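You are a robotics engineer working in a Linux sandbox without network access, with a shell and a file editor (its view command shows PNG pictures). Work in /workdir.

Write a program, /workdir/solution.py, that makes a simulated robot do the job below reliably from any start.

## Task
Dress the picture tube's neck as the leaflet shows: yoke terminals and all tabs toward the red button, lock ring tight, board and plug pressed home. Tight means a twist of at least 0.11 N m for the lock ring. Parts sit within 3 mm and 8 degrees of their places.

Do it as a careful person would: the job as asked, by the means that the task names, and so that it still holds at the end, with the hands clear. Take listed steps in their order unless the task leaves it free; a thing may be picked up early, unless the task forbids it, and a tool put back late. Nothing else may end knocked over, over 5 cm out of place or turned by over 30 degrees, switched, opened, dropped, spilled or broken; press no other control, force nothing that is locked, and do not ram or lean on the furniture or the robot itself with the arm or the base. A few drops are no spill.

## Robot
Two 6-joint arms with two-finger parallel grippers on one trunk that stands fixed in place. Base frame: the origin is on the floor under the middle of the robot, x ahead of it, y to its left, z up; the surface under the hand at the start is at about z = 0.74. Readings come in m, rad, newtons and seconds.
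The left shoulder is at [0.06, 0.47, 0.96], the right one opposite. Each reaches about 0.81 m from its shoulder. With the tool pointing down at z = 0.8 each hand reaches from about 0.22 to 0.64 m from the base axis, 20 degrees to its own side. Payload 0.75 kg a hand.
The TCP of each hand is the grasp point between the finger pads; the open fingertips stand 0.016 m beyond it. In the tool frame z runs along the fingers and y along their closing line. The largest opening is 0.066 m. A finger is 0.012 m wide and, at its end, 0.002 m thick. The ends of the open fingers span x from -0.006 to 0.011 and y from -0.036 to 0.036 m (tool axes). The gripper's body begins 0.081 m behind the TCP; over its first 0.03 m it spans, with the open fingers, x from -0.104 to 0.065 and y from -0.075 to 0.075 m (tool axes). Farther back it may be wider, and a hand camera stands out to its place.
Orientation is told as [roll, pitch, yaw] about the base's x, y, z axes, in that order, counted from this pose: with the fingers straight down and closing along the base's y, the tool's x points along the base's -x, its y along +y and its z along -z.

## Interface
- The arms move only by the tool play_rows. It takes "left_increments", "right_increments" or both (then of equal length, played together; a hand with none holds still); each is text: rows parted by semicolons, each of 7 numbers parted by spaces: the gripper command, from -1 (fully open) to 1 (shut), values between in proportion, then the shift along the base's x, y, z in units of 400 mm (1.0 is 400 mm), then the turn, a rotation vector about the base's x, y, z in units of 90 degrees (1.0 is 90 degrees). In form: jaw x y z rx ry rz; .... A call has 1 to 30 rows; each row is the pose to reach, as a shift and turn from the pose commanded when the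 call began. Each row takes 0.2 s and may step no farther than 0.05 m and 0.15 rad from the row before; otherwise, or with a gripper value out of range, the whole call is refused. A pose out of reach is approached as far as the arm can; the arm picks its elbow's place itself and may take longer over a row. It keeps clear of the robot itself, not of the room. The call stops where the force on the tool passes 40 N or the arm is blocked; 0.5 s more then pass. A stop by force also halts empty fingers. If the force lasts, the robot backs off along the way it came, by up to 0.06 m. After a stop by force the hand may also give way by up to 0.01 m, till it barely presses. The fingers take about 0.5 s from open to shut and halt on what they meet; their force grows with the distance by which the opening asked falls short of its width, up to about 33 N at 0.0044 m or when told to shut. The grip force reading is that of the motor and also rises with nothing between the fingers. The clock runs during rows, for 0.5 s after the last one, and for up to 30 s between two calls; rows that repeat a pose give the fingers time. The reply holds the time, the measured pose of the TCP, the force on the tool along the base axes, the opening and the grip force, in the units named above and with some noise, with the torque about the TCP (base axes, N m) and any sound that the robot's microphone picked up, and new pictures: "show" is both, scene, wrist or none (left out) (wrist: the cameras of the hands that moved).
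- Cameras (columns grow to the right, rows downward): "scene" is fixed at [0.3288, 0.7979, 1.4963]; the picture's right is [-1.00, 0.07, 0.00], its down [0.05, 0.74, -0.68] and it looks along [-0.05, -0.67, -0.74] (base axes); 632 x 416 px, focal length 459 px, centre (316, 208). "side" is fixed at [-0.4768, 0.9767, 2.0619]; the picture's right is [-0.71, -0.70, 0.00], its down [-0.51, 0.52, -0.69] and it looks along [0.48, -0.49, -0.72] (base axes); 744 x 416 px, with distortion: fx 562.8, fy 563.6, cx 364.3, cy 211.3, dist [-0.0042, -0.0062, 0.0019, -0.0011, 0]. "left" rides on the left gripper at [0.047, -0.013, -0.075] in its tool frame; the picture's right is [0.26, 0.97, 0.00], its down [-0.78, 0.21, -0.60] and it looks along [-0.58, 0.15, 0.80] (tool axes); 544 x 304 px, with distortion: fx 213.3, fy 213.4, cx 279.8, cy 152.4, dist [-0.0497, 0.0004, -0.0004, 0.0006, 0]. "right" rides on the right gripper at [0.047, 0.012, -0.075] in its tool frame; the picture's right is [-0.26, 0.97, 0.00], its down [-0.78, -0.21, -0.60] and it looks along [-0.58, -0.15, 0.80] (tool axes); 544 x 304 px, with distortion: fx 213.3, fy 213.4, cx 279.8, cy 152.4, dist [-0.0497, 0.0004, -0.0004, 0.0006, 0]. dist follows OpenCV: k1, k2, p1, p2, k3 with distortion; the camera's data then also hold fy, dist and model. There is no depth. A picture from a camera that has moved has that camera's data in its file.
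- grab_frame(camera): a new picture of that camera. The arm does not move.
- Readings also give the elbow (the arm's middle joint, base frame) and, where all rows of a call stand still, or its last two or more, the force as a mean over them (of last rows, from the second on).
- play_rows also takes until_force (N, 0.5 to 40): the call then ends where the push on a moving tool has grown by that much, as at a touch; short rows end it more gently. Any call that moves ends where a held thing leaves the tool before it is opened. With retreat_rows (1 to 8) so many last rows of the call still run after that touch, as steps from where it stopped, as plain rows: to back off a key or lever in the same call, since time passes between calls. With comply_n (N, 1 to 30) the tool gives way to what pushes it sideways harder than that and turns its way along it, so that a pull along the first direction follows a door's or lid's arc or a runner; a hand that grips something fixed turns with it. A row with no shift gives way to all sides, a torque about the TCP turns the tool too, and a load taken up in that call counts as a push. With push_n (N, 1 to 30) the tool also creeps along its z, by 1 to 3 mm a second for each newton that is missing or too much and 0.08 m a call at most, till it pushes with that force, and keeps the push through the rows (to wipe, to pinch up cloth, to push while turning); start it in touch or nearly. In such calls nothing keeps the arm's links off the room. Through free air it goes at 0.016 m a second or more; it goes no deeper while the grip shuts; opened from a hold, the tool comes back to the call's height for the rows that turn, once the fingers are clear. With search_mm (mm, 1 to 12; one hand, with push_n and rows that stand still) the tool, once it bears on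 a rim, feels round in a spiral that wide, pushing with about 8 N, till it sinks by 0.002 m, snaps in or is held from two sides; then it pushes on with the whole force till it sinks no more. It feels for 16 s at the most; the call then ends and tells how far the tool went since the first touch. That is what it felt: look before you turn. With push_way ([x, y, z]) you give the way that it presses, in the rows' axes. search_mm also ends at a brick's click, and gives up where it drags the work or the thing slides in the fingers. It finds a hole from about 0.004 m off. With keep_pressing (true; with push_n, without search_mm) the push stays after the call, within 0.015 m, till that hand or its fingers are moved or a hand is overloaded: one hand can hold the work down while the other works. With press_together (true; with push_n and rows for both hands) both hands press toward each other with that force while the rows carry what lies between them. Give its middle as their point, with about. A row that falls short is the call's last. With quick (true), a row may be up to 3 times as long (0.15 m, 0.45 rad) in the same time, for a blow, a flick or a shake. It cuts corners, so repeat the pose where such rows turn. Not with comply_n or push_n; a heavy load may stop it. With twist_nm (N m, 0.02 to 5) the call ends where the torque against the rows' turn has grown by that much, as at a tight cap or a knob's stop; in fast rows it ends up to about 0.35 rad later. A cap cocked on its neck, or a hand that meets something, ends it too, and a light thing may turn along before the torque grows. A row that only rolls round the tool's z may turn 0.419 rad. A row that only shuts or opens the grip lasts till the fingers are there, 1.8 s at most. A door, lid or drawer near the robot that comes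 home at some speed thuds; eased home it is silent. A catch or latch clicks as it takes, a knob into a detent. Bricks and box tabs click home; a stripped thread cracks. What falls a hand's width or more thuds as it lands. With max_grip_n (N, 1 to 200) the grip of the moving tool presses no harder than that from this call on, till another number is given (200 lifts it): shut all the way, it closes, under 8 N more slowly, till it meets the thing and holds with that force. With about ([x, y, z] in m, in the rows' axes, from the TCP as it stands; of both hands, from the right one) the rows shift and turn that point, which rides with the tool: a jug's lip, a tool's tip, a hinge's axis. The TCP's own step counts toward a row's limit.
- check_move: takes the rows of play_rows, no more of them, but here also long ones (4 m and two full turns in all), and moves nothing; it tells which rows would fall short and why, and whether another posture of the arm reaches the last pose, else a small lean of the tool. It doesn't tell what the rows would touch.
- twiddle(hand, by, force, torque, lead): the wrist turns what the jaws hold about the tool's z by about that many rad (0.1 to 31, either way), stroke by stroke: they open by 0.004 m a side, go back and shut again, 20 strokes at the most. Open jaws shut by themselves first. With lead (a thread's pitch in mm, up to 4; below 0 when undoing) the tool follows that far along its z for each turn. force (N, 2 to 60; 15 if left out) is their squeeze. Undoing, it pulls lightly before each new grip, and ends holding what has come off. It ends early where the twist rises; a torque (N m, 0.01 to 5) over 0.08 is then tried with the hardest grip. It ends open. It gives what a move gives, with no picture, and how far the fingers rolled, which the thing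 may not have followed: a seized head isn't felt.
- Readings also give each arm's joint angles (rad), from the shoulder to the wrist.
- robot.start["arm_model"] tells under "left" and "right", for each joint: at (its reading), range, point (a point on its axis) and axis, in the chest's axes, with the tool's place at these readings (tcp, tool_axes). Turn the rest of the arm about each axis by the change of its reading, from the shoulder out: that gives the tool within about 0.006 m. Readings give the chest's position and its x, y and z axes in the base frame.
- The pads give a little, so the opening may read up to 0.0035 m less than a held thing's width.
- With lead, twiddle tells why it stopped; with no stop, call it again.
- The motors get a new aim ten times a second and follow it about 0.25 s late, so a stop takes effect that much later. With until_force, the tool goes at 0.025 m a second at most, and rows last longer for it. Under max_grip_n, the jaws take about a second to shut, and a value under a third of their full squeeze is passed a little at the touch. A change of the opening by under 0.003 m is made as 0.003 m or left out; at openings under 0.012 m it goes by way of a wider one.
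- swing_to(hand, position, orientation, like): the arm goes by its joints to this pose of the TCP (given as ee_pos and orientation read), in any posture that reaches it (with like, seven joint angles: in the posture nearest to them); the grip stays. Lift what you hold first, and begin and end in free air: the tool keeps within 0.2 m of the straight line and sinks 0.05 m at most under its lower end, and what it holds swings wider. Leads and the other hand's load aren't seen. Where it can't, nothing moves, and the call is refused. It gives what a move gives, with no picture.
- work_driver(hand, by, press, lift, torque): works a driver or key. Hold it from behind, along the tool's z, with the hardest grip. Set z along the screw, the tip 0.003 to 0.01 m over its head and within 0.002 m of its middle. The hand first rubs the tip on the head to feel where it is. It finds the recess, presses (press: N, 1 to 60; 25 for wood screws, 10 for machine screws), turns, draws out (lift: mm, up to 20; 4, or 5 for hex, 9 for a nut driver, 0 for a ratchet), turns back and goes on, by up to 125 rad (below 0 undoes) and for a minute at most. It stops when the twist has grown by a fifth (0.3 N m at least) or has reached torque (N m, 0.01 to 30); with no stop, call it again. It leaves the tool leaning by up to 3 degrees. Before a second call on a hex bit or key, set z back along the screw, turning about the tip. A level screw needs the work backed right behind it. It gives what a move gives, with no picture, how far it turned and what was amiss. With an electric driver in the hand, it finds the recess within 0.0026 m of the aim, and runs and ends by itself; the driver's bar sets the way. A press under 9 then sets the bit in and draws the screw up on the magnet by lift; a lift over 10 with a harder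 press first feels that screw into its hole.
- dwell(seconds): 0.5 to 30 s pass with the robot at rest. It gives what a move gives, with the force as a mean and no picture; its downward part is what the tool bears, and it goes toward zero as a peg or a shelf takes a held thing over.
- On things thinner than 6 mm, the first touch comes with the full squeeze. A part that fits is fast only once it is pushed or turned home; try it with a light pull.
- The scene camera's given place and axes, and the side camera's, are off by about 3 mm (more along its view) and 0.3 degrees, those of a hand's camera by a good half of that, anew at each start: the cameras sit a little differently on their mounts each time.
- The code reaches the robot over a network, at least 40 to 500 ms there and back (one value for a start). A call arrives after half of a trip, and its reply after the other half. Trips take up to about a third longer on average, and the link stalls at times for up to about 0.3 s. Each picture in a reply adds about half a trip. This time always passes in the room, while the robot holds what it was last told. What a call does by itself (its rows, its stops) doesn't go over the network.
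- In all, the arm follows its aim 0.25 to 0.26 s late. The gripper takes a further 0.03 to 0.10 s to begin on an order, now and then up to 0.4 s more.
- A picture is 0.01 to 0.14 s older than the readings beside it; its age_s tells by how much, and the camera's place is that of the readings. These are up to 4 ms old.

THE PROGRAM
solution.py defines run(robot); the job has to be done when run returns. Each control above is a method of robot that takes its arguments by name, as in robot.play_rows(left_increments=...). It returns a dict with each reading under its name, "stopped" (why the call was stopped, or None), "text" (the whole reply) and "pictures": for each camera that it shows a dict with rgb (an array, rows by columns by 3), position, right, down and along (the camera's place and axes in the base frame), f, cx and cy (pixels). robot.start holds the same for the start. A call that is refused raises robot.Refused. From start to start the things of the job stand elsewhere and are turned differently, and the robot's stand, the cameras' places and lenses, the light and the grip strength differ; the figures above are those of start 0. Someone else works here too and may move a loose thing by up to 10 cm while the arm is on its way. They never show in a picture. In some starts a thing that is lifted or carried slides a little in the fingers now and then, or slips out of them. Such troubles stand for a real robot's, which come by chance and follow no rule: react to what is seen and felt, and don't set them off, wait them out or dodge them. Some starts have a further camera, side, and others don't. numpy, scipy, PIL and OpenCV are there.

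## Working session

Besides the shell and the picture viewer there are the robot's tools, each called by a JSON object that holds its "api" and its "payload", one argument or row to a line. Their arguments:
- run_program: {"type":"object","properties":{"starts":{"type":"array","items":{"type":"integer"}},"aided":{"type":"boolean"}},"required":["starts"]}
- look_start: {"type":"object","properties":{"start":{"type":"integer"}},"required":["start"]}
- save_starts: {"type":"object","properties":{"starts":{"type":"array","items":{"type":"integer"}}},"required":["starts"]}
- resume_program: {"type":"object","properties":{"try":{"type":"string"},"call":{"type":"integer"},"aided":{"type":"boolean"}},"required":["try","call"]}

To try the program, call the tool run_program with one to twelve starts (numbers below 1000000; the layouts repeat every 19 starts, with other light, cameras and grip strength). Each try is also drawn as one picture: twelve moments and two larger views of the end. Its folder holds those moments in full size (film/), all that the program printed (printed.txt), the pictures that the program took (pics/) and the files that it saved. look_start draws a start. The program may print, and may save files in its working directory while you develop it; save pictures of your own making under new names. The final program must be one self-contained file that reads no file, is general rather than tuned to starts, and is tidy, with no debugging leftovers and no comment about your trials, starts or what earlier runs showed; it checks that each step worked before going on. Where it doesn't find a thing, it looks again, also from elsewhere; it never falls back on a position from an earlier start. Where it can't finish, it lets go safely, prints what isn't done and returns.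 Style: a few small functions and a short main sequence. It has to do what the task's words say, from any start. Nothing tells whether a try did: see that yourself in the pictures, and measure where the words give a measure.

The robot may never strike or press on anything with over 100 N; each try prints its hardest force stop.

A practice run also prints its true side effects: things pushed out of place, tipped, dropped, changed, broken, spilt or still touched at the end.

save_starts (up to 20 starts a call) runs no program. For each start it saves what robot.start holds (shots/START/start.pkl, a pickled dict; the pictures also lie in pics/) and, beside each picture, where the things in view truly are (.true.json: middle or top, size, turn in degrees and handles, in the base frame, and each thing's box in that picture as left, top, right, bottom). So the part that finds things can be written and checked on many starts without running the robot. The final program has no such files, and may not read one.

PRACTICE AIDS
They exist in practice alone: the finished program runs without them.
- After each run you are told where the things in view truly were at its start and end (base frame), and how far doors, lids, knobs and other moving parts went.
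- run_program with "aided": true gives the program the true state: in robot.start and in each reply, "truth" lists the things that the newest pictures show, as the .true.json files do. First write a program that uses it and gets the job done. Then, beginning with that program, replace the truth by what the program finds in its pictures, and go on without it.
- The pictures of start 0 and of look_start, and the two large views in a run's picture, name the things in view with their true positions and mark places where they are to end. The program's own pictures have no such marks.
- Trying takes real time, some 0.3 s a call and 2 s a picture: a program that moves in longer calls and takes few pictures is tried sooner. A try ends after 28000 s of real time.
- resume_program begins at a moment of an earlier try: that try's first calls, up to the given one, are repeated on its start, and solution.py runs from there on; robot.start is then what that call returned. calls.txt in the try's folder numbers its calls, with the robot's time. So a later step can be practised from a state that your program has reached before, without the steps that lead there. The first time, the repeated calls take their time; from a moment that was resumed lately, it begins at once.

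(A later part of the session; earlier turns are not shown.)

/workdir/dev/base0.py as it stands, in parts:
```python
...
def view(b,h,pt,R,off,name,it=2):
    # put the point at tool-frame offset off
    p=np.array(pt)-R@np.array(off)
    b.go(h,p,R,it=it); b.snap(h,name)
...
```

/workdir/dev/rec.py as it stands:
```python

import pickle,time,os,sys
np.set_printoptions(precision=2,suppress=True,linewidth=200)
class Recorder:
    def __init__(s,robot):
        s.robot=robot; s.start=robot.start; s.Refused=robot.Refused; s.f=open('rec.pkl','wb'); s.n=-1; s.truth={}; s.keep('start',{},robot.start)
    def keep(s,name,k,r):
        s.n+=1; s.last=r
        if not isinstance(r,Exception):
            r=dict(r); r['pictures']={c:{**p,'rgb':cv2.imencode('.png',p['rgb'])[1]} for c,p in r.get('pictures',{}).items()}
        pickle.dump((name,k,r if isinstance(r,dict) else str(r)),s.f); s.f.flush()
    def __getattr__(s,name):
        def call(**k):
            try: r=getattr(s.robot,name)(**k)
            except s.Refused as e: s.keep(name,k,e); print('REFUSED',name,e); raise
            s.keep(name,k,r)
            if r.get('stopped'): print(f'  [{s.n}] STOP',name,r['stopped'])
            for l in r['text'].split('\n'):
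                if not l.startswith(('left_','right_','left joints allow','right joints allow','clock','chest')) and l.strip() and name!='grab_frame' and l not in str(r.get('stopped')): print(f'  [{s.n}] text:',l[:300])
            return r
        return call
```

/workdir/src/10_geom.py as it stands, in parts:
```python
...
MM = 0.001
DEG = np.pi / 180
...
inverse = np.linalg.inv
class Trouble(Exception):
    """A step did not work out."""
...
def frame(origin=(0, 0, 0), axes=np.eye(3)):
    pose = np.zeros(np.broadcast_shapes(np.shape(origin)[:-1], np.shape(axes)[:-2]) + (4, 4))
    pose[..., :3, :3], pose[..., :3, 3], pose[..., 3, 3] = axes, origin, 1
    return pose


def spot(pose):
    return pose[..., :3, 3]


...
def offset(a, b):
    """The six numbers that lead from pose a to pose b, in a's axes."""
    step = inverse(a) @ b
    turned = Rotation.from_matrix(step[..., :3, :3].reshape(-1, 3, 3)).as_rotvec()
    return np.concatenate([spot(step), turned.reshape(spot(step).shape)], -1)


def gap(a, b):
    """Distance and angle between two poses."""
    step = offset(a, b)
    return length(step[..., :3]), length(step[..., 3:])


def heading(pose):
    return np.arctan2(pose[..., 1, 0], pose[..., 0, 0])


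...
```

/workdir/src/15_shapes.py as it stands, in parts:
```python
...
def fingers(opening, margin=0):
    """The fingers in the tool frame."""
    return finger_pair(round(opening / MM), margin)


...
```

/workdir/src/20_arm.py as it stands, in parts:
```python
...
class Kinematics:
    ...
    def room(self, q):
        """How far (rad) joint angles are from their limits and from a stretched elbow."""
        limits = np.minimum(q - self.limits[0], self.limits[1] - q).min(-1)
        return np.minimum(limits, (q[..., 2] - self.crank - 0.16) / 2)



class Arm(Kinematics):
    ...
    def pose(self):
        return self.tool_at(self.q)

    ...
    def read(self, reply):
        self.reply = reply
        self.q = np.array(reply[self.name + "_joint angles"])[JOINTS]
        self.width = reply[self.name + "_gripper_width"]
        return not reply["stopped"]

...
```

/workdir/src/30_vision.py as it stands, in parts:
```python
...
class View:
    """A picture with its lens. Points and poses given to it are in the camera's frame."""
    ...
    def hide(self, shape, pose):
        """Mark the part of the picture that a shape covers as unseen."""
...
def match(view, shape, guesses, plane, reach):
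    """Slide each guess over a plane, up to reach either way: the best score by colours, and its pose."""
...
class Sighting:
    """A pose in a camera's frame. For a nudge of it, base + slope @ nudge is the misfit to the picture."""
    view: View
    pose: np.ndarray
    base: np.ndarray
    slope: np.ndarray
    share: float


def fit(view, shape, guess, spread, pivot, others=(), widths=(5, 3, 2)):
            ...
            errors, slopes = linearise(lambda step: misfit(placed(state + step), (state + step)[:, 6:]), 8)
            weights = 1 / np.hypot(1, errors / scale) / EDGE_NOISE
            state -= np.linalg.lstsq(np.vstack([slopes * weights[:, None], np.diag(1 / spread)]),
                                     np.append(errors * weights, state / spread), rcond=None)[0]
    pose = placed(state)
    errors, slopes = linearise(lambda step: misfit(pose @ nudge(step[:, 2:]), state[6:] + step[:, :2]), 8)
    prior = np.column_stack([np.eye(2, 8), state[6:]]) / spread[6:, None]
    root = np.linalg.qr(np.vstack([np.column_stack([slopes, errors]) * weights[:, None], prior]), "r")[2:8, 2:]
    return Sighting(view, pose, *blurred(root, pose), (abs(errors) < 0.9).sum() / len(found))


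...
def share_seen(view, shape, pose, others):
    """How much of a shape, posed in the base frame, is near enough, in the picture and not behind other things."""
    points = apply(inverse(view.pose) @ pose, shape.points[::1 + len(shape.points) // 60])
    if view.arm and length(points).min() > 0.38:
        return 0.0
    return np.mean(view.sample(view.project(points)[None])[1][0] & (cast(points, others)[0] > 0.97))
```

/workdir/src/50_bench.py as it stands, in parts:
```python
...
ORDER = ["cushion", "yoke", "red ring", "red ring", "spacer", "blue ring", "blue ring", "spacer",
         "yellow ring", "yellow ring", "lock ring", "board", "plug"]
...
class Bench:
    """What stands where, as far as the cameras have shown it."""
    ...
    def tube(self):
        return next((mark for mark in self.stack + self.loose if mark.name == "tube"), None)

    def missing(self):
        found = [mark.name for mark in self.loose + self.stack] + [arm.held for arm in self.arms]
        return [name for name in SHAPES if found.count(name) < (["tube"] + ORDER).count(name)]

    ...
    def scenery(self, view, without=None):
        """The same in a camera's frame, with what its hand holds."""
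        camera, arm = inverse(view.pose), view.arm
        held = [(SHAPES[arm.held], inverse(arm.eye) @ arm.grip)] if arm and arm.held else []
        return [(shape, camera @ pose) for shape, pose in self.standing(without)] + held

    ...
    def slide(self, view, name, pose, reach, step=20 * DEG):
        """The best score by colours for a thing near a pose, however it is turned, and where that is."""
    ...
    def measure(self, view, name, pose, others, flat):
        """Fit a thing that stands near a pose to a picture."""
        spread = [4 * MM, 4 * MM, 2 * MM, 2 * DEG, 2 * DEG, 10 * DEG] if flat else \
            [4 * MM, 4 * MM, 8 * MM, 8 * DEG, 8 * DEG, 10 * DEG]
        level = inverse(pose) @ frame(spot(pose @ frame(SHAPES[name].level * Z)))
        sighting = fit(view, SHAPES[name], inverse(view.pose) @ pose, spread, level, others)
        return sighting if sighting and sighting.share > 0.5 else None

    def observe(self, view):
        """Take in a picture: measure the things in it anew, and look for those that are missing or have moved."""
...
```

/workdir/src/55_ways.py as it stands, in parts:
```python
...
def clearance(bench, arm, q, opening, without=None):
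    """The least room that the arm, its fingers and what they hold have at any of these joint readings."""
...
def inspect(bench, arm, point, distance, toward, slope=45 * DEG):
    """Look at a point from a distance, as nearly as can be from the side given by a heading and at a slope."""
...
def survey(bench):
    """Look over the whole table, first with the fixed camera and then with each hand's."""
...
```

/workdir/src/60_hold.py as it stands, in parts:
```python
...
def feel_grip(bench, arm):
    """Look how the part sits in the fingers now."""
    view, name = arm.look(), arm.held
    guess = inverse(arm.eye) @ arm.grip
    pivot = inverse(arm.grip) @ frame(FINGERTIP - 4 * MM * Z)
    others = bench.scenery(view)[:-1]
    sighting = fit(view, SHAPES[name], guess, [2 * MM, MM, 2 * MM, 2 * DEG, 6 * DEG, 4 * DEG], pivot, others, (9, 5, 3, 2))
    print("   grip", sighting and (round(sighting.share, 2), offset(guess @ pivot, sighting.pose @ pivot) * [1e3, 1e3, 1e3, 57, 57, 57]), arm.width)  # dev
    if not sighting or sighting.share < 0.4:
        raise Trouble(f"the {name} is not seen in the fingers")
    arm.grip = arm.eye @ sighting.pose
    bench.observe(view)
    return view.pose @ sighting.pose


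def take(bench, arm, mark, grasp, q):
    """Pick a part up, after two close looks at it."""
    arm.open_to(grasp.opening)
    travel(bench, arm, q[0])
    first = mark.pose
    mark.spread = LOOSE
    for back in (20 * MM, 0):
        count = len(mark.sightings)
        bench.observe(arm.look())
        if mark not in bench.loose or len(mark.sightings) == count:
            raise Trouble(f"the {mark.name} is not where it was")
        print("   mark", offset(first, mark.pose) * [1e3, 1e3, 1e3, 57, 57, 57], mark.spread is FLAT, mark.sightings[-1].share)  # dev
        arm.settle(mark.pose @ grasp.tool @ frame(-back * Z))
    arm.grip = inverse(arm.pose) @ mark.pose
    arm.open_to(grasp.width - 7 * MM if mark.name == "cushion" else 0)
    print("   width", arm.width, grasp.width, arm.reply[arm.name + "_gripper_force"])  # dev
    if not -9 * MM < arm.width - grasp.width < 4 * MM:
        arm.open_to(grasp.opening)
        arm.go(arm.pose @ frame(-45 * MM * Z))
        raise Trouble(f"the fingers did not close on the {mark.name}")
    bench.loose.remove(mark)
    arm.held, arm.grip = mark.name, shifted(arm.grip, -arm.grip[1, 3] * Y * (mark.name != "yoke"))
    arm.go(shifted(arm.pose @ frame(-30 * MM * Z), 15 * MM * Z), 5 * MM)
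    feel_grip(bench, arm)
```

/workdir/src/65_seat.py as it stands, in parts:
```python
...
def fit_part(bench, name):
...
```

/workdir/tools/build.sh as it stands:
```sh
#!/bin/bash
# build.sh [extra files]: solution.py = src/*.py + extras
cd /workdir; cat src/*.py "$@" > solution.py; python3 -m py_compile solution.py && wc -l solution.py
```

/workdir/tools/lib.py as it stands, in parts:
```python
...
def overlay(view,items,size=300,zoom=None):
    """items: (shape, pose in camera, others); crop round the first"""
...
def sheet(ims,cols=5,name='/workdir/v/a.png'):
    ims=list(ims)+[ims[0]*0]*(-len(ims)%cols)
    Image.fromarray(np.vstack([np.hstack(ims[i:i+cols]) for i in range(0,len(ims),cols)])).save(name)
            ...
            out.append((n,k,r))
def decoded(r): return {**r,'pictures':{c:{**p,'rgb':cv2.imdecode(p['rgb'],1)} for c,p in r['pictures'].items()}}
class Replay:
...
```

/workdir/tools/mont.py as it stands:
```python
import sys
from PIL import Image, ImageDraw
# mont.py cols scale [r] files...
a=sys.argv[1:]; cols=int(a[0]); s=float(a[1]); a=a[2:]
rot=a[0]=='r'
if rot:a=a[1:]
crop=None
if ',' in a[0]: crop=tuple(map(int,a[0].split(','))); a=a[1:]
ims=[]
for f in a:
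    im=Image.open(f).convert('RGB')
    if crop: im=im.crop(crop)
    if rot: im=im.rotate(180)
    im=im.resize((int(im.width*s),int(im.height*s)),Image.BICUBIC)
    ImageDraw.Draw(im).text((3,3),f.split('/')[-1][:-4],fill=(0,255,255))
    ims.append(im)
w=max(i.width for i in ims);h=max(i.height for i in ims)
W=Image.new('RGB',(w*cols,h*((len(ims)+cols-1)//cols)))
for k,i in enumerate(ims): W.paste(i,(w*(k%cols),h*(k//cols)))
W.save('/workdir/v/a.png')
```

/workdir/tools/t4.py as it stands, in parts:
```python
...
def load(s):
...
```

{"api": "run_program", "payload": {
  "starts": [0,4]
}}

```text
start 0: the program crashed; ended at 113 s after 71 calls; force stops 0; side effects: pt cushion is still touched; picture: runs/013_start0/film.png
truly, at the start (base frame, m): rubber cushion middle [0.335, 0.31, 0.759], turned -90.0 degrees; deflection yoke middle [0.467, 0.372, 0.791], turned -158.0 degrees; magnet ring middle [0.415, -0.16, 0.758], turned -90.0 degrees; magnet ring middle [0.34, 0.39, 0.758], turned 90.0 degrees; spacer ring middle [0.42, 0.465, 0.757], turned -90.0 degrees; magnet ring middle [0.33, -0.085, 0.758], turned -90.0 degrees; magnet ring middle [0.33, 0.465, 0.758], turned -90.0 degrees; spacer ring middle [0.335, -0.01, 0.757], turned -90.0 degrees; magnet ring middle [0.34, -0.16, 0.758], turned 90.0 degrees; magnet ring middle [0.415, -0.085, 0.758], turned -90.0 degrees; lock ring middle [0.436, 0.011, 0.754], turned -136.0 degrees; neck board middle [0.505, -0.03, 0.76], turned -90.0 degrees; spark gap plug middle [0.378, -0.146, 0.754], turned 138.0 degrees; picture tube middle [0.425, 0.15, 0.841], turned -90.0 degrees; tube job board middle [0.49, 0.15, 0.752], turned -90.0 degrees; tube leaflet middle [0.651, 0.15, 0.881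], turned -90.0 degrees
truly, at the end (base frame, m): rubber cushion middle [0.433, 0.159, 0.95], turned 90.0 degrees; deflection yoke middle [0.467, 0.372, 0.791], turned -158.0 degrees; magnet ring middle [0.415, -0.16, 0.758], turned -90.0 degrees; magnet ring middle [0.34, 0.39, 0.758], turned 90.0 degrees; spacer ring middle [0.42, 0.465, 0.757], turned -90.0 degrees; magnet ring middle [0.33, -0.085, 0.758], turned -90.0 degrees; magnet ring middle [0.33, 0.465, 0.758], turned -90.0 degrees; spacer ring middle [0.335, -0.01, 0.757], turned -90.0 degrees; magnet ring middle [0.34, -0.16, 0.758], turned 90.0 degrees; magnet ring middle [0.415, -0.085, 0.758], turned -90.0 degrees; lock ring middle [0.436, 0.011, 0.754], turned -136.0 degrees; neck board middle [0.505, -0.03, 0.76], turned -90.0 degrees; spark gap plug middle [0.378, -0.146, 0.754], turned 138.0 degrees; picture tube middle [0.425, 0.15, 0.841], turned -90.0 degrees; tube job board middle [0.49, 0.15, 0.752], turned -90.0 degrees; tube leaflet middle [0.651, 0.15, 0.881], turned -90.0 degrees
survey 12.434405975 [] [429.16 147.66 748.11]
[-0.36 -7.21 -1.47 22.86  1.39 39.3  -2.89 -0.25 -1.15  4.02  0.21 -3.83  0.09  0.82  0.66  1.47 -0.68 -0.71]
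[  1.81  -0.98   2.15 -14.72 -35.29 -46.53   0.9    0.28   2.19  -5.89  -0.12  -0.34   0.14   1.45  -2.    -0.87   0.71   0.1 ]
cushion left cost 0.4745679012345679 lean 40.00000000007162 True [ 0.96  0.42  2.39 -1.31  0.72  2.58] 15.428176219 69.1
   mark [-0.11  0.09 -0.15  0.21 -0.11 -0.43] True 0.654639175257732
   mark [-0.15  0.09  0.08 -0.01  0.04 -1.68] True 0.6462882096069869
   width 0.0482 0.0554 1.3
   grip (np.float64(0.55), array([-4.68,  1.41,  8.66,  0.67, -1.51, -1.24])) 0.0482
   grip (np.float64(0.25), array([ 2.15, -0.18,  2.11,  0.01,  4.85,  0.41])) 0.0482
Traceback (most recent call last):
  File "solution.py", line 1271, in run
    for name in ORDER[:10]: fit_part(bench,name)
                            ~~~~~~~~^^^^^^^^^^^^
  File "solution.py", line 1241, in fit_part
    thread_on(bench, arm)
    ~~~~~~~~~^^^^^^^^^^^^
  File "solution.py", line 1206, in thread_on
    feel_grip(bench, arm)
    ~~~~~~~~~^^^^^^^^^^^^
  File "solution.py", line 1140, in feel_grip
    raise Trouble(f"the {name} is not seen in the fingers")
<run_path>.Trouble: the cushion is not seen in the fingers

start 4: the program crashed; ended at 127 s after 89 calls; force stops 0; side effects: pt cushion is still touched; picture: runs/013_start4/film.png
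truly, at the start (base frame, m): rubber cushion middle [0.285, 0.36, 0.759], turned -90.0 degrees; deflection yoke middle [0.426, 0.416, 0.791], turned 31.0 degrees; magnet ring middle [0.365, -0.11, 0.758], turned -90.0 degrees; magnet ring middle [0.29, 0.44, 0.758], turned 90.0 degrees; spacer ring middle [0.37, 0.515, 0.757], turned -90.0 degrees; magnet ring middle [0.28, -0.035, 0.758], turned -90.0 degrees; magnet ring middle [0.28, 0.515, 0.758], turned -90.0 degrees; spacer ring middle [0.285, 0.04, 0.757], turned -90.0 degrees; magnet ring middle [0.29, -0.11, 0.758], turned 90.0 degrees; magnet ring middle [0.365, -0.035, 0.758], turned -90.0 degrees; lock ring middle [0.37, 0.04, 0.754], turned -90.0 degrees; neck board middle [0.437, 0.005, 0.76], turned 132.0 degrees; spark gap plug middle [0.38, -0.143, 0.754], turned -82.0 degrees; picture tube middle [0.375, 0.2, 0.841], turned -90.0 degrees; tube job board middle [0.44, 0.2, 0.752], turned -90.0 degrees; tube leaflet middle [0.601, 0.2, 0.881], turned -90.0 degrees
truly, at the end (base frame, m): rubber cushion middle [0.376, 0.193, 0.828], turned 105.0 degrees; deflection yoke middle [0.426, 0.416, 0.791], turned 31.0 degrees; magnet ring middle [0.365, -0.11, 0.758], turned -90.0 degrees; magnet ring middle [0.29, 0.44, 0.758], turned 90.0 degrees; spacer ring middle [0.37, 0.515, 0.757], turned -90.0 degrees; magnet ring middle [0.28, -0.035, 0.758], turned -90.0 degrees; magnet ring middle [0.28, 0.515, 0.758], turned -90.0 degrees; spacer ring middle [0.285, 0.04, 0.757], turned -90.0 degrees; magnet ring middle [0.29, -0.11, 0.758], turned 90.0 degrees; magnet ring middle [0.365, -0.035, 0.758], turned -90.0 degrees; lock ring middle [0.37, 0.04, 0.754], turned -90.0 degrees; neck board middle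 [0.437, 0.005, 0.76], turned 132.0 degrees; spark gap plug middle [0.38, -0.143, 0.754], turned -82.0 degrees; picture tube middle [0.375, 0.2, 0.841], turned -90.0 degrees; tube job board middle [0.44, 0.2, 0.752], turned -90.0 degrees; tube leaflet middle [0.601, 0.2, 0.881], turned -90.0 degrees
   lost plug 0.51 (np.float64(0.009640212697428811), np.float64(1.3962634015939788))
survey 11.746603904 [] [373.85 200.03 748.02]
   lost yoke 0.76 (np.float64(0.006356376406872672), np.float64(6.574177238443697e-17))
   found yoke 0.77 [424.7  420.35 748.  ] -59.999999999928484
[ -6.33 -12.59  -3.86  33.41  33.6   35.97  -4.52  -1.42  -2.45   3.     1.83 -10.52   0.53   1.36   2.04  -2.47   1.43   0.67]
[ -5.67  -3.91   6.27  14.85 -17.51  43.35  -1.17   1.29   0.32  -3.09   0.33  -1.39  -0.36   1.2    0.36  -1.61   1.67   1.6 ]
cushion left cost 0.4745679012345679 lean 40.00000000007162 True [-0.01  0.41  2.37  0.76  0.89 -2.75] 15.157366204 60.0
   mark [-0.49  0.26 -1.51  0.34  0.68 -3.99] True 0.6931216931216931
   mark [-0.64  0.25 -0.05  0.07 -0.01 -1.15] True 0.5941422594142259
   width 0.0484 0.0554 1.8
   grip (np.float64(0.62), array([-2.97,  1.74, 10.79, -0.69, -1.05, -1.44])) 0.0484
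   grip (np.float64(0.44), array([ 0.93,  0.04,  2.08,  0.12,  0.21, -0.22])) 0.0484
   grip (np.float64(0.46), array([-0.06, -0.03,  0.19,  0.08, -0.03,  0.03])) 0.0484
   miss [-0.78 -0.62 -0.25 -0.05  0.05  0.05]
   grip (np.float64(0.41), array([ 0.  , -0.09, -0.  ,  0.1 , -0.03,  0.14])) 0.0484
   miss [-1.29 -0.25  0.09 -0.2   0.09 -0.08]
   grip (np.float64(0.47), array([-0.06, -0.04,  0.37,  0.06, -0.16,  0.11])) 0.0484
   miss [-1.41  0.31 -0.89 -0.09  0.07 -0.26]
   grip (np.float64(0.48), array([-0.  , -0.06,  0.09,  0.07, -0.01,  0.13])) 0.0484
   miss [-1.42  0.24 -0.94 -0.1   0.04 -0.4 ]
   grip (np.float64(0.17), array([ 0.78,  2.27,  1.56, -0.97,  3.33, -4.29])) 0.053
Traceback (most recent call last):
  File "solution.py", line 1271, in run
    for name in ORDER[:10]: fit_part(bench,name)
                            ~~~~~~~~^^^^^^^^^^^^
  File "solution.py", line 1241, in fit_part
    thread_on(bench, arm)
    ~~~~~~~~~^^^^^^^^^^^^
  File "solution.py", line 1220, in thread_on
    print("   down", offset(end, feel_grip(bench, arm)) * [1e3, 1e3, 1e3, 57, 57, 57], tips, arm.reply[arm.name + "_force"])  # dev
                                 ~~~~~~~~~^^^^^^^^^^^^
  File "solution.py", line 1140, in feel_grip
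    raise Trouble(f"the {name} is not seen in the fingers")
<run_path>.Trouble: the cushion is not seen in the fingers
```

```bash
cd /workdir; python3 tools/mont.py 3 2.2 r 120,60,400,260 $(ls runs/013_start0/pics/*.png | tail -2) $(ls runs/013_start4/pics/*.png | tail -7)
```

```text
(no output)
```

View /workdir/v/a.png

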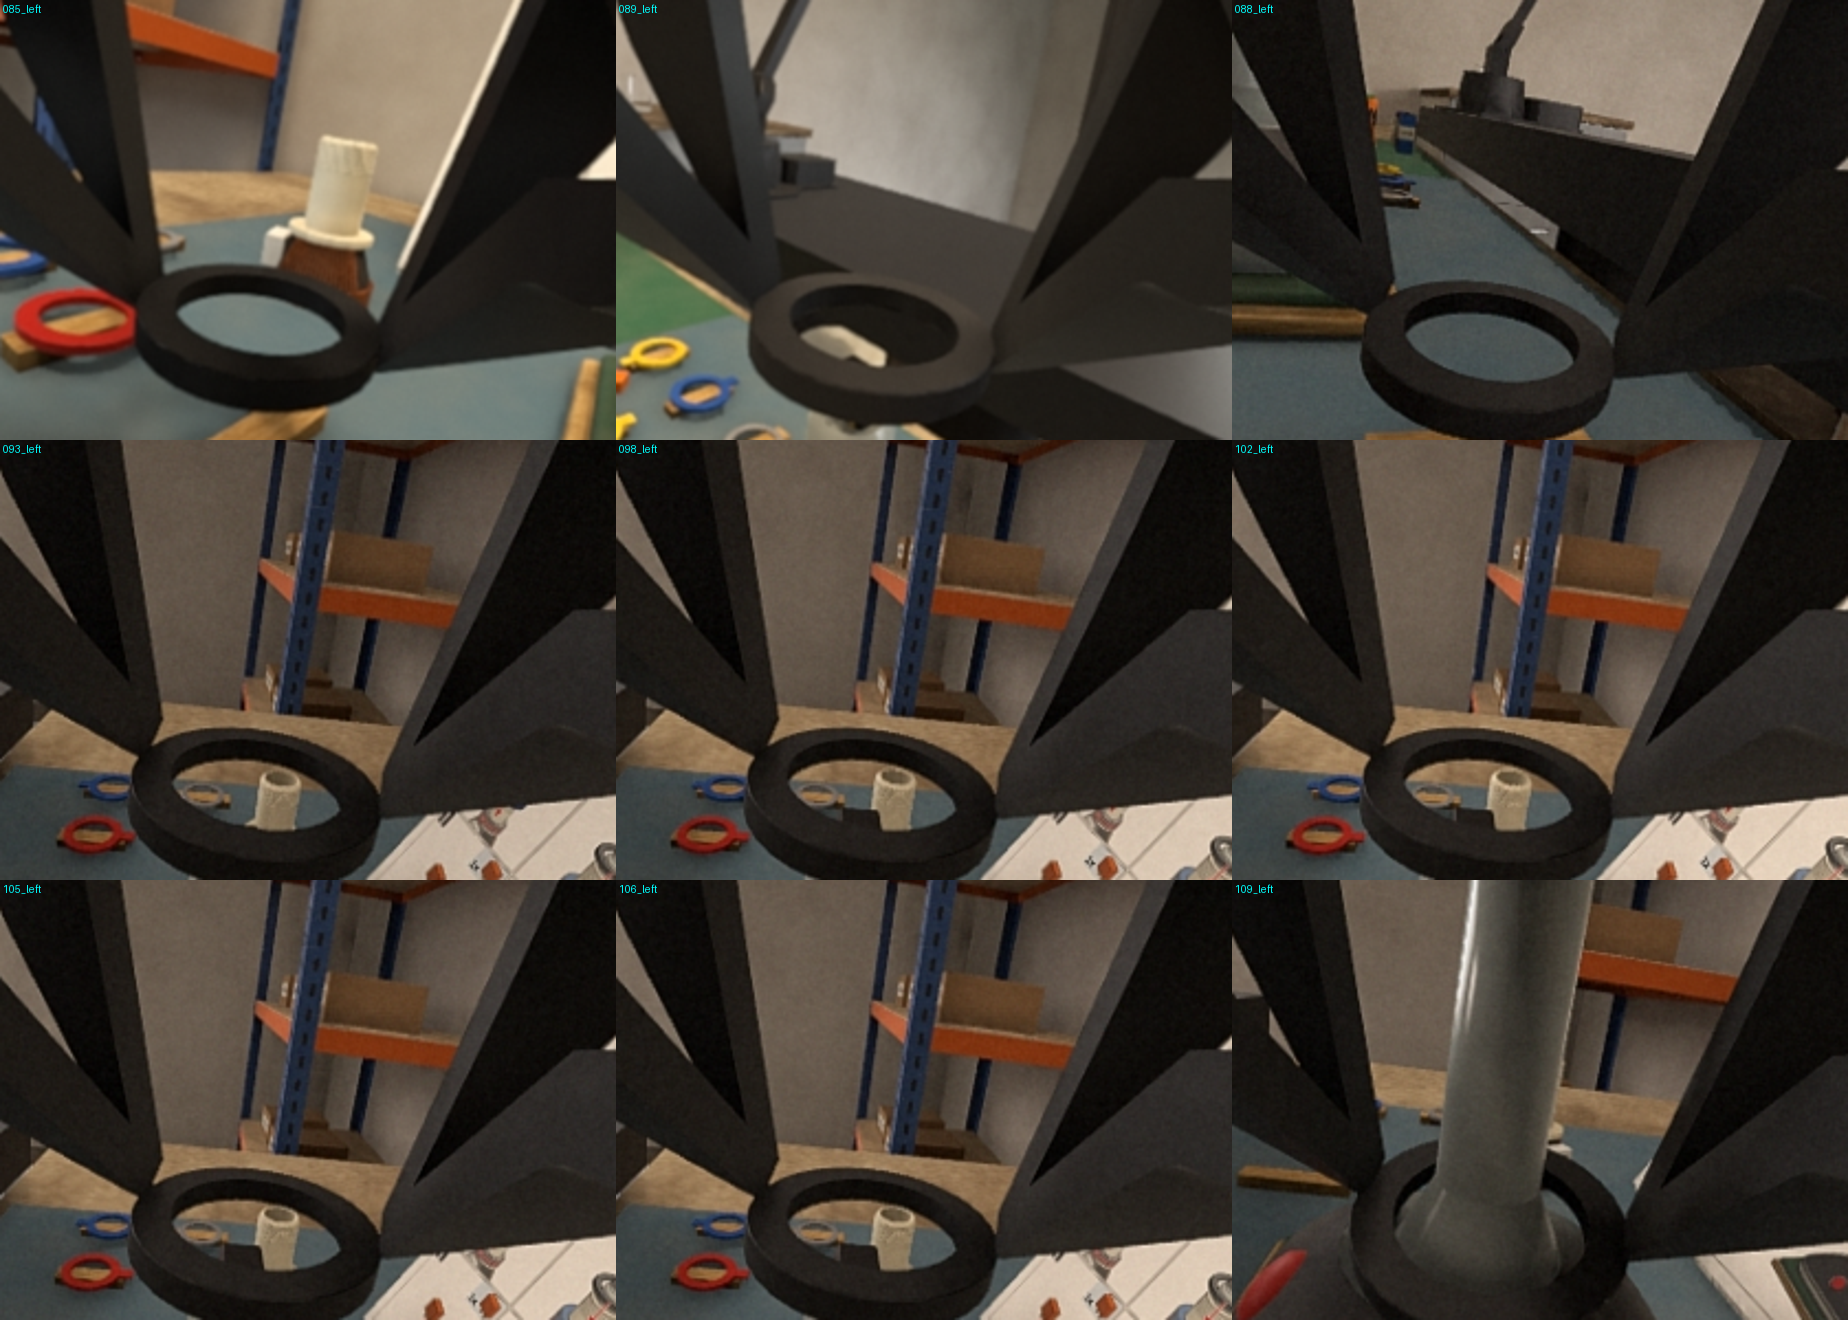

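```bash
cd /workdir; python3 - <<'E'
p='src/30_vision.py'; s=open(p).read()
s=s.replace('''    view: View
    pose: np.ndarray
    base''','''    arm: "Arm"
    q: np.ndarray
    given: np.ndarray
    pose: np.ndarray
    base''').replace("Sighting(view, pose,","Sighting(view.arm, view.q, view.given, pose,")
open(p,'w').write(s)
for p in('src/40_map.py','src/50_bench.py'):
    s=open(p).read().replace("s.view.","s."); open(p,'w').write(s)
p='src/60_hold.py'; s=open(p).read()
s=s.replace('''    if not sighting or sighting.share < 0.4:
        raise Trouble(f"the {name} is not seen in the fingers")
    arm.grip = arm.eye @ sighting.pose
    bench.observe(view)
    return view.pose @ sighting.pose''','''    if name != "cushion":
        if not sighting or sighting.share < 0.4:
            raise Trouble(f"the {name} is not seen in the fingers")
        arm.grip = arm.eye @ sighting.pose
    bench.observe(view)
    return view.pose @ inverse(arm.eye) @ arm.grip''').replace("grasp.width - 7 * MM","grasp.width - 6 * MM")
open(p,'w').write(s)
E
cat >> dev/rec.py <<'E'

def _globals(): return {id(v):k for k,v in globals().items() if isinstance(v,(type,np.ndarray,Shape))}
def checkpoint(bench,label):
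    G=_globals(); rec=bench.robot
    class P(pickle.Pickler):
        def persistent_id(s,o): return '*robot' if o is rec else G.get(id(o))
    with open(f'cp_{rec.n}.pkl','wb') as f: P(f).dump(bench)
    print(f'== checkpoint {rec.n} {label} cpu {time.process_time():.0f}')
def restore(path,robot):
    class U(pickle.Unpickler):
        def persistent_load(s,k): return robot if k=='*robot' else globals()[k]
    return U(open(path,'rb')).load()
def begin(robot):
    """fresh bench, or the one of the checkpoint named in dev/resume.txt"""
    robot=Recorder(robot)
    if robot.start['clock']<1: return Bench(robot),False
    d,n=open('/workdir/dev/resume.txt').read().split(); robot.n=int(n)
    return restore(f'/workdir/runs/{d}/cp_{n}.pkl',robot),True
E
cat > dev/r1.py <<'E'

def run(robot):
    bench,resumed=begin(robot)
    if not resumed:
        survey(bench)
        print('survey',time.process_time(),bench.missing(),spot(bench.tube.pose)*1e3)
        for arm in bench.arms:
            for side,slope in((.2,30),(1.2,55),(2,35)):
                inspect(bench,arm,spot(bench.tube.pose)+.13*Z,.2,np.pi+arm.side*side,slope*DEG)
    for name in ORDER[len(bench.stack)-1:10]:
        checkpoint(bench,name); fit_part(bench,name)
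E
tools/build.sh dev/rec.py dev/r1.py
```

```text
1294 solution.py
```

{"api": "run_program", "payload": {
  "starts": [0,4]
}}

```text
start 0: the program crashed; ended at 145 s after 89 calls; force stops 0; side effects: none; picture: runs/014_start0/film.png
truly, at the start (base frame, m): rubber cushion middle [0.335, 0.31, 0.759], turned -90.0 degrees; deflection yoke middle [0.467, 0.372, 0.791], turned -158.0 degrees; magnet ring middle [0.415, -0.16, 0.758], turned -90.0 degrees; magnet ring middle [0.34, 0.39, 0.758], turned 90.0 degrees; spacer ring middle [0.42, 0.465, 0.757], turned -90.0 degrees; magnet ring middle [0.33, -0.085, 0.758], turned -90.0 degrees; magnet ring middle [0.33, 0.465, 0.758], turned -90.0 degrees; spacer ring middle [0.335, -0.01, 0.757], turned -90.0 degrees; magnet ring middle [0.34, -0.16, 0.758], turned 90.0 degrees; magnet ring middle [0.415, -0.085, 0.758], turned -90.0 degrees; lock ring middle [0.436, 0.011, 0.754], turned -136.0 degrees; neck board middle [0.505, -0.03, 0.76], turned -90.0 degrees; spark gap plug middle [0.378, -0.146, 0.754], turned 138.0 degrees; picture tube middle [0.425, 0.15, 0.841], turned -90.0 degrees; tube job board middle [0.49, 0.15, 0.752], turned -90.0 degrees; tube leaflet middle [0.651, 0.15, 0.881], turned -90.0 degrees
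truly, at the end (base frame, m): rubber cushion middle [0.355, 0.178, 0.773], turned 68.0 degrees; deflection yoke middle [0.467, 0.372, 0.791], turned -158.0 degrees; magnet ring middle [0.415, -0.16, 0.758], turned -90.0 degrees; magnet ring middle [0.34, 0.39, 0.758], turned 90.0 degrees; spacer ring middle [0.42, 0.465, 0.757], turned -90.0 degrees; magnet ring middle [0.33, -0.085, 0.758], turned -90.0 degrees; magnet ring middle [0.33, 0.465, 0.758], turned -90.0 degrees; spacer ring middle [0.335, -0.01, 0.757], turned -90.0 degrees; magnet ring middle [0.34, -0.16, 0.758], turned 90.0 degrees; magnet ring middle [0.415, -0.085, 0.758], turned -90.0 degrees; lock ring middle [0.436, 0.011, 0.754], turned -136.0 degrees; neck board middle [0.505, -0.03, 0.76], turned -90.0 degrees; spark gap plug middle [0.378, -0.146, 0.754], turned 138.0 degrees; picture tube middle [0.425, 0.15, 0.841], turned -90.0 degrees; tube job board middle [0.49, 0.15, 0.752], turned -90.0 degrees; tube leaflet middle [0.651, 0.15, 0.881], turned -90.0 degrees
survey 11.793833693 [] [429.61 148.07 748.14]
   lost plug 0.53 (np.float64(0.014758004665414213), np.float64(2.792526803189829))
   found plug 0.57 [ 382.2  -151.76  754.  ] 80.0101814920644
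== checkpoint 55 cushion cpu 14
cushion left cost 0.4745679012345679 lean 40.00000000007162 True [ 0.96  0.42  2.38 -1.27  0.74  2.57] 14.950854422 70.4
   mark [-0.01  0.09  0.49 -0.16 -0.02 -1.73] True 0.6804123711340206
   mark [ 0.19  0.1   0.08  0.01  0.04 -8.85] True 0.6277056277056277
   width 0.0492 0.0554 1.3
   grip (np.float64(0.53), array([-2.68,  1.8 , 10.03, -0.93, -1.87, -1.53])) 0.0492
  [69] text: heard: thud
   grip (np.float64(0.03), array([ 0.5 ,  0.23, -1.4 ,  0.39, -2.33, -0.74])) 0.049
   grip None 0.049
   miss [ 1.29 -1.67  0.13 -0.32 -0.41 -0.14]
   grip (np.float64(0.16), array([ 3.16,  1.22,  0.66, -3.53,  9.12, 13.97])) 0.049
   miss [ 1.13 -1.48  0.03 -0.31 -0.4  -0.14]
   grip None 0.049
   miss [ 1.01 -1.33  0.04 -0.31 -0.4  -0.13]
   grip (np.float64(0.03), array([ 0.72,  0.48, -0.15,  1.36,  2.25, -4.41])) 0.049
   miss [ 0.8  -1.2   0.03 -0.29 -0.41 -0.13]
   grip (np.float64(0.13), array([-2.03, -0.57,  0.27, -0.13, -3.78,  0.23])) 0.049
   down [ 0.75 -2.06  1.38 -0.19 -0.11 -0.17] -0.002840870379937268 [-2.5, 2.6, -0.9]
   seated [-0.31  0.25 -6.    0.04  0.   -0.05] []
== checkpoint 84 yoke cpu 19
yoke left cost 0.0004938271604938274 lean 8.00000000048857 True [ 0.3   0.45  1.73 -0.16  1.03  2.28] 19.655988545 136.5
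Traceback (most recent call last):
  File "solution.py", line 1294, in run
    checkpoint(bench,name); fit_part(bench,name)
                            ~~~~~~~~^^^^^^^^^^^^
  File "solution.py", line 1243, in fit_part
    take(bench, arm, mark, grasp, q)
    ~~~~^^^^^^^^^^^^^^^^^^^^^^^^^^^^
  File "solution.py", line 1159, in take
    raise Trouble(f"the {mark.name} is not where it was")
<run_path>.Trouble: the yoke is not where it was

start 4: the program crashed; ended at 144 s after 99 calls; force stops 0; side effects: none; picture: runs/014_start4/film.png
truly, at the start (base frame, m): rubber cushion middle [0.285, 0.36, 0.759], turned -90.0 degrees; deflection yoke middle [0.426, 0.416, 0.791], turned 31.0 degrees; magnet ring middle [0.365, -0.11, 0.758], turned -90.0 degrees; magnet ring middle [0.29, 0.44, 0.758], turned 90.0 degrees; spacer ring middle [0.37, 0.515, 0.757], turned -90.0 degrees; magnet ring middle [0.28, -0.035, 0.758], turned -90.0 degrees; magnet ring middle [0.28, 0.515, 0.758], turned -90.0 degrees; spacer ring middle [0.285, 0.04, 0.757], turned -90.0 degrees; magnet ring middle [0.29, -0.11, 0.758], turned 90.0 degrees; magnet ring middle [0.365, -0.035, 0.758], turned -90.0 degrees; lock ring middle [0.37, 0.04, 0.754], turned -90.0 degrees; neck board middle [0.437, 0.005, 0.76], turned 132.0 degrees; spark gap plug middle [0.38, -0.143, 0.754], turned -82.0 degrees; picture tube middle [0.375, 0.2, 0.841], turned -90.0 degrees; tube job board middle [0.44, 0.2, 0.752], turned -90.0 degrees; tube leaflet middle [0.601, 0.2, 0.881], turned -90.0 degrees
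truly, at the end (base frame, m): rubber cushion middle [0.376, 0.201, 0.821], turned 105.0 degrees; deflection yoke middle [0.426, 0.416, 0.791], turned 31.0 degrees; magnet ring middle [0.365, -0.11, 0.758], turned -90.0 degrees; magnet ring middle [0.29, 0.44, 0.758], turned 90.0 degrees; spacer ring middle [0.37, 0.515, 0.757], turned -90.0 degrees; magnet ring middle [0.28, -0.035, 0.758], turned -90.0 degrees; magnet ring middle [0.28, 0.515, 0.758], turned -90.0 degrees; spacer ring middle [0.285, 0.04, 0.757], turned -90.0 degrees; magnet ring middle [0.29, -0.11, 0.758], turned 90.0 degrees; magnet ring middle [0.365, -0.035, 0.758], turned -90.0 degrees; lock ring middle [0.37, 0.04, 0.754], turned -90.0 degrees; neck board middle [0.437, 0.005, 0.76], turned 132.0 degrees; spark gap plug middle [0.38, -0.143, 0.754], turned -82.0 degrees; picture tube middle [0.375, 0.2, 0.841], turned -90.0 degrees; tube job board middle [0.44, 0.2, 0.752], turned -90.0 degrees; tube leaflet middle [0.601, 0.2, 0.881], turned -90.0 degrees
   lost plug 0.52 (np.float64(0.009657472529245998), np.float64(1.3962634015939788))
survey 11.15647943 [] [374.09 199.59 748.03]
== checkpoint 51 cushion cpu 12
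cushion left cost 0.4745679012345679 lean 40.00000000007162 True [-0.01  0.42  2.36  0.75  0.9  -2.76] 13.678699399 59.2
   mark [-0.33  0.22 -1.46  0.36 -0.35 -6.1 ] True 0.6766169154228856
   mark [-0.66  0.12 -0.05  0.08 -0.03 -5.59] True 0.6008771929824561
   width 0.0493 0.0554 0.8
   grip (np.float64(0.55), array([-3.82,  1.51,  5.8 , -0.1 , -3.7 ,  1.97])) 0.0493
   grip (np.float64(0.42), array([-2.78,  1.39, 10.59, -0.37, -2.92, -0.26])) 0.0493
   grip (np.float64(0.41), array([-2.46,  1.14, 10.08,  2.25, -2.73,  2.76])) 0.0493
   miss [-1.52  1.13 -0.88  0.26  0.3   0.08]
   grip (np.float64(0.42), array([-2.57,  1.16, 10.49,  1.81, -2.93,  2.1 ])) 0.0493
   miss [-0.52  1.   -0.23  0.23  0.18  0.18]
   grip (np.float64(0.42), array([-2.04,  0.89,  9.21,  3.33, -2.97,  3.78])) 0.0493
   miss [-0.33  0.01  0.06  0.03  0.04  0.22]
   grip (np.float64(0.29), array([ 2.27,  0.69,  0.67,  0.24,  4.12, -0.69])) 0.0533
   down [-1.07  1.68  3.83  0.23  0.75 -0.27] -0.0020594941793751695 [1.3, -4.5, 2.9]
   seated [-1.61  0.18 -5.88  1.38  1.29 -6.21] [np.float64(0.8394160583941606)]
== checkpoint 98 yoke cpu 17
yoke left cost 0.0004938271604938274 lean 8.00000000048857 True [ 0.1   0.25  2.07  0.13  0.72 -1.05] 17.945158515 140.6
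Traceback (most recent call last):
  File "solution.py", line 1294, in run
    checkpoint(bench,name); fit_part(bench,name)
                            ~~~~~~~~^^^^^^^^^^^^
  File "solution.py", line 1243, in fit_part
    take(bench, arm, mark, grasp, q)
    ~~~~^^^^^^^^^^^^^^^^^^^^^^^^^^^^
  File "solution.py", line 1152, in take
    travel(bench, arm, q[0])
    ~~~~~~^^^^^^^^^^^^^^^^^^
  File "solution.py", line 975, in travel
    raise Trouble(f"the {arm.name} arm finds no free way")
<run_path>.Trouble: the left arm finds no free way
```

```bash
cd /workdir; cat >> tools/lib.py <<'E'
exec(open('/workdir/dev/rec.py').read())
def replay_from(d,n):
    """bench of checkpoint n, with a robot that replays what followed"""
    r=Replay(d); first=int(open(f'/workdir/runs/{d}/first.txt').read()) if os.path.exists(f'/workdir/runs/{d}/first.txt') else 0
    r.n=n-first; src=d
    if n==first and first: src=open(f'/workdir/runs/{d}/from.txt').read()
    return restore(f'/workdir/runs/{src}/cp_{n}.pkl',r)
np.set_printoptions(precision=2,suppress=True,linewidth=220)
E
python3 - <<'E'
p='dev/rec.py'; s=open(p).read()
s=s.replace("robot.n=int(n)\n","robot.n=int(n); open('first.txt','w').write(n); open('from.txt','w').write(d)\n")
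open(p,'w').write(s)
E
python3 tools/mont.py 2 1.5 r $(ls runs/014_start0/pics/*.png | tail -1) $(ls runs/014_start4/pics/*.png | tail -2) runs/014_start0/film/07*.png
cd tools; python3 - <<'E'
from lib import *
b=replay_from('014_start4',98); arm=b.arms[0]
print(arm.q, clearance(b,arm,arm.q[None],arm.width), arm.width, arm.room(arm.q))
for m in b.loose+b.stack: print(m.name,spot(m.pose)*1e3,len(m.sightings))
print(clearance(b,arm,np.array([[ 0.1 ,  0.25 , 2.07 , 0.13 , 0.72 ,-1.05]]),.044))
E
```

```text
[ 0.76 -0.01  2.22 -0.22  0.53  0.33] 0.022864114122685724 0.0632 0.8896899999999999
red ring [282.49 438.33 756.02] 4
blue ring [282.47 513.35 755.99] 1
spacer [367.25 513.49 756.01] 1
yoke [422.36 417.41 748.11] 4
yellow ring [367.43 -34.1  756.04] 4
lock ring [366.95  40.66 747.9 ] 6
board [433.11   5.36 747.98] 4
spacer [282.6   40.49 755.96] 5
yellow ring [ 283.06 -108.85  756.04] 5
blue ring [282.87 -34.12 756.  ] 4
red ring [ 367.67 -108.64  755.97] 4
plug [ 376.03 -149.97  756.  ] 6
tube [372.23 199.98 748.06] 6
cushion [373.75 199.72 816.18] 1
0.005734817524515063
```

View /workdir/v/a.png

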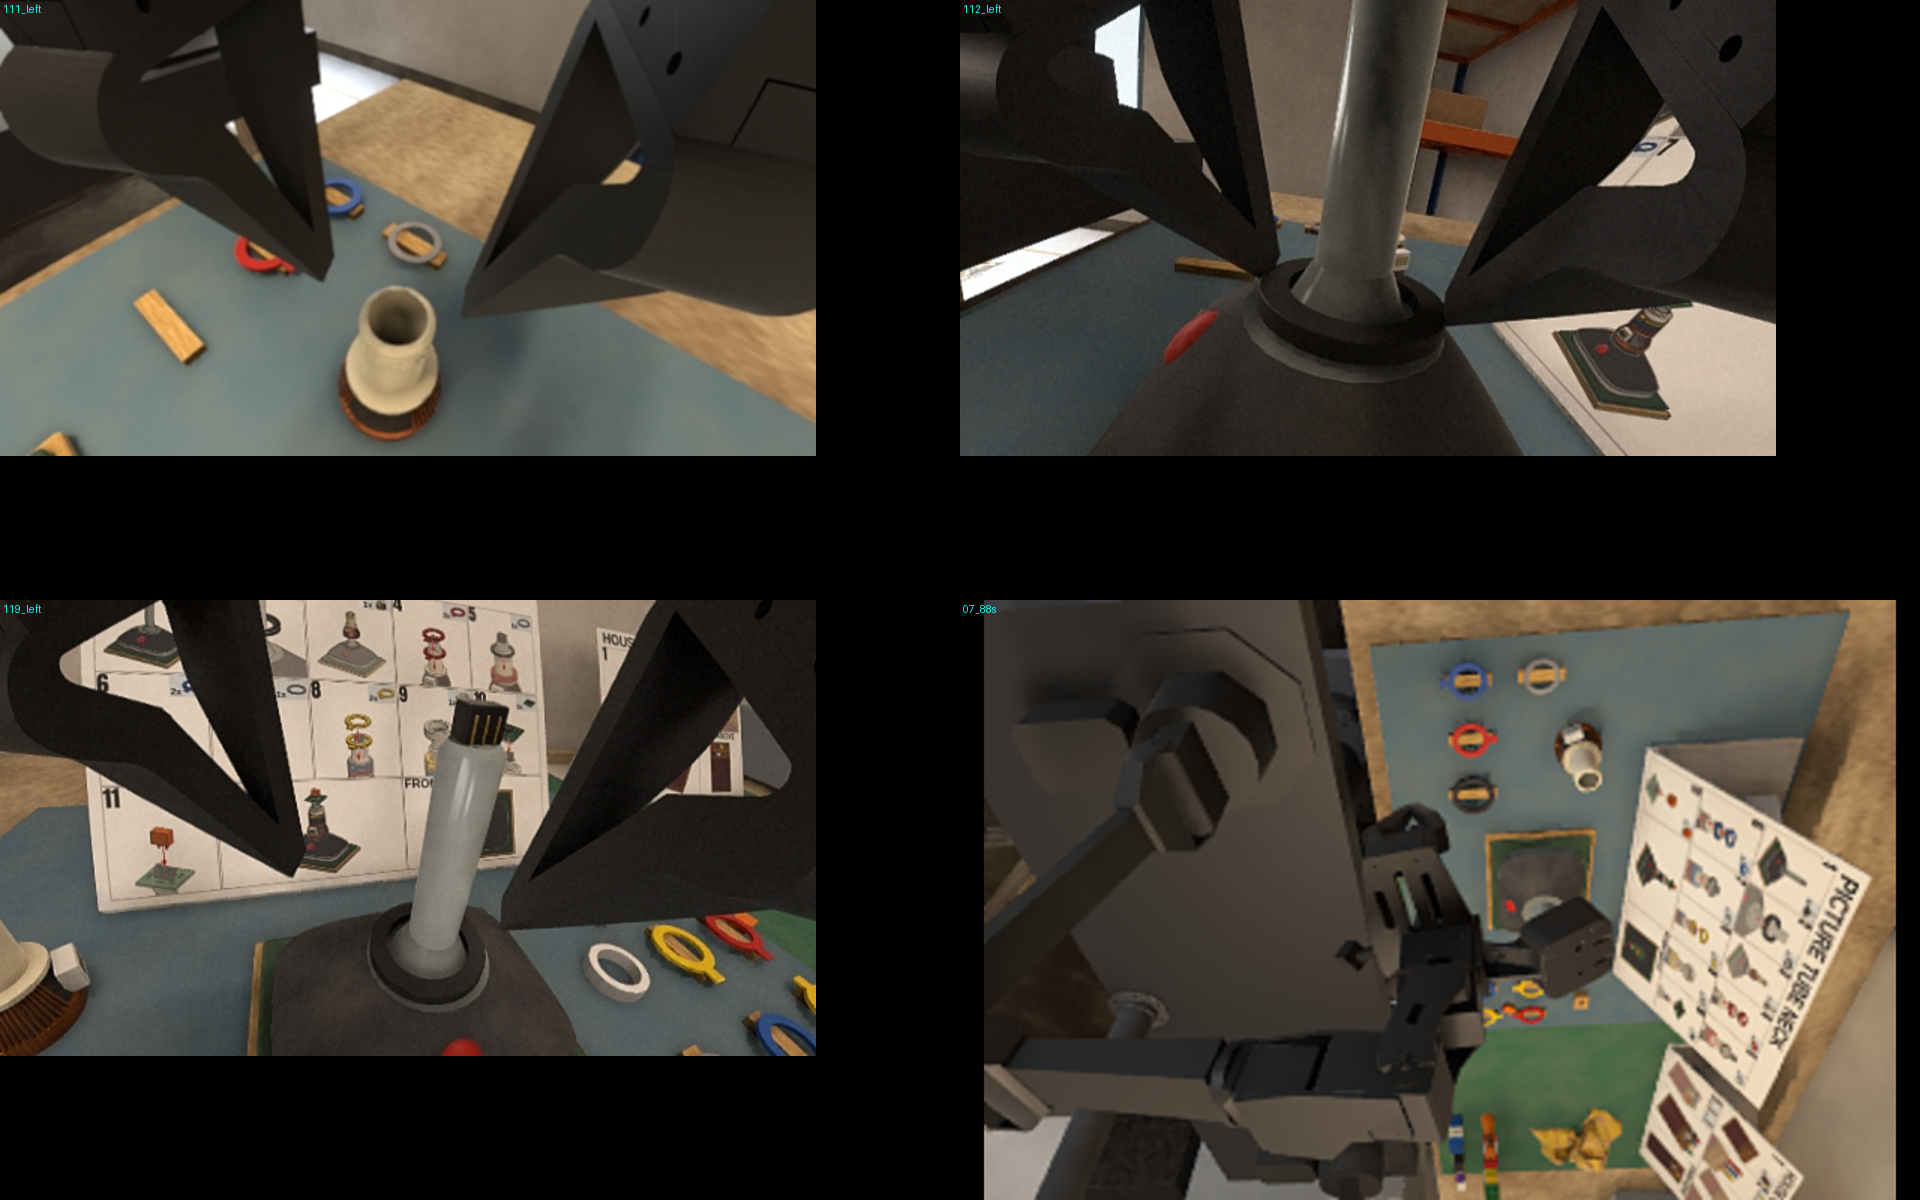

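```bash
cd /workdir/tools; python3 - <<'E'
from lib import *
b=replay_from('014_start0',84); arm=b.arms[0]
try: fit_part(b,'yoke')
except Trouble as e: print(e)
b2=replay_from('014_start0',84); m=[m for m in b2.loose if m.name=='yoke'][0]
R=b.robot.R; view=View(decoded(R[-1][2])['pictures']['left'],arm); view.hide(fingers(arm.width,2),inverse(arm.eye))
print(heading(m.pose)/DEG,spot(m.pose),len(m.sightings), share_seen(view,m.shape,m.pose,b2.scenery(view,m)))
for st in (20*DEG,7):
    sc,p=b.slide(view,'yoke',m.pose,8*MM,st) if st<7 else match(view,m.shape,(inverse(view.pose)@m.pose)[None],inverse(view.pose)@frame(m.middle),8*MM)
    if st==7:p=view.pose@p
    s=b.measure(view,'yoke',p,b2.scenery(view,m),False); print(sc,heading(p)/DEG,gap(p,m.pose),s and (s.share,offset(m.pose,view.pose@s.pose)*1e3))
sheet([overlay(view,[(m.shape,inverse(view.pose)@m.pose,[])],400),overlay(view,[(m.shape,s.pose,[])],400)] if s else [overlay(view,[(m.shape,inverse(view.pose)@m.pose,[])],400)],2)
E
```

```text
yoke left cost 0.0004938271604938274 lean 8.00000000048857 True [ 0.3   0.45  1.73 -0.16  1.03  2.28] 1.517910019 136.5
the yoke is not where it was
111.27463971093671 [0.47 0.37 0.75] 4 1.0
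0.6183028627402295 91.27463971099748 (np.float64(0.00043211398569827645), np.float64(0.3490658503978055)) (np.float64(0.9416058394160584), array([   1.03,    0.02,    0.44,   24.42,  -24.39, -251.63]))
0.6231290086463401 111.27463971093671 (np.float64(0.0021480841681384153), np.float64(1.3145373211081914e-16)) (np.float64(0.5462184873949579), array([  1.41,   0.16,  -0.91,  21.21, -23.52,  46.54]))
```

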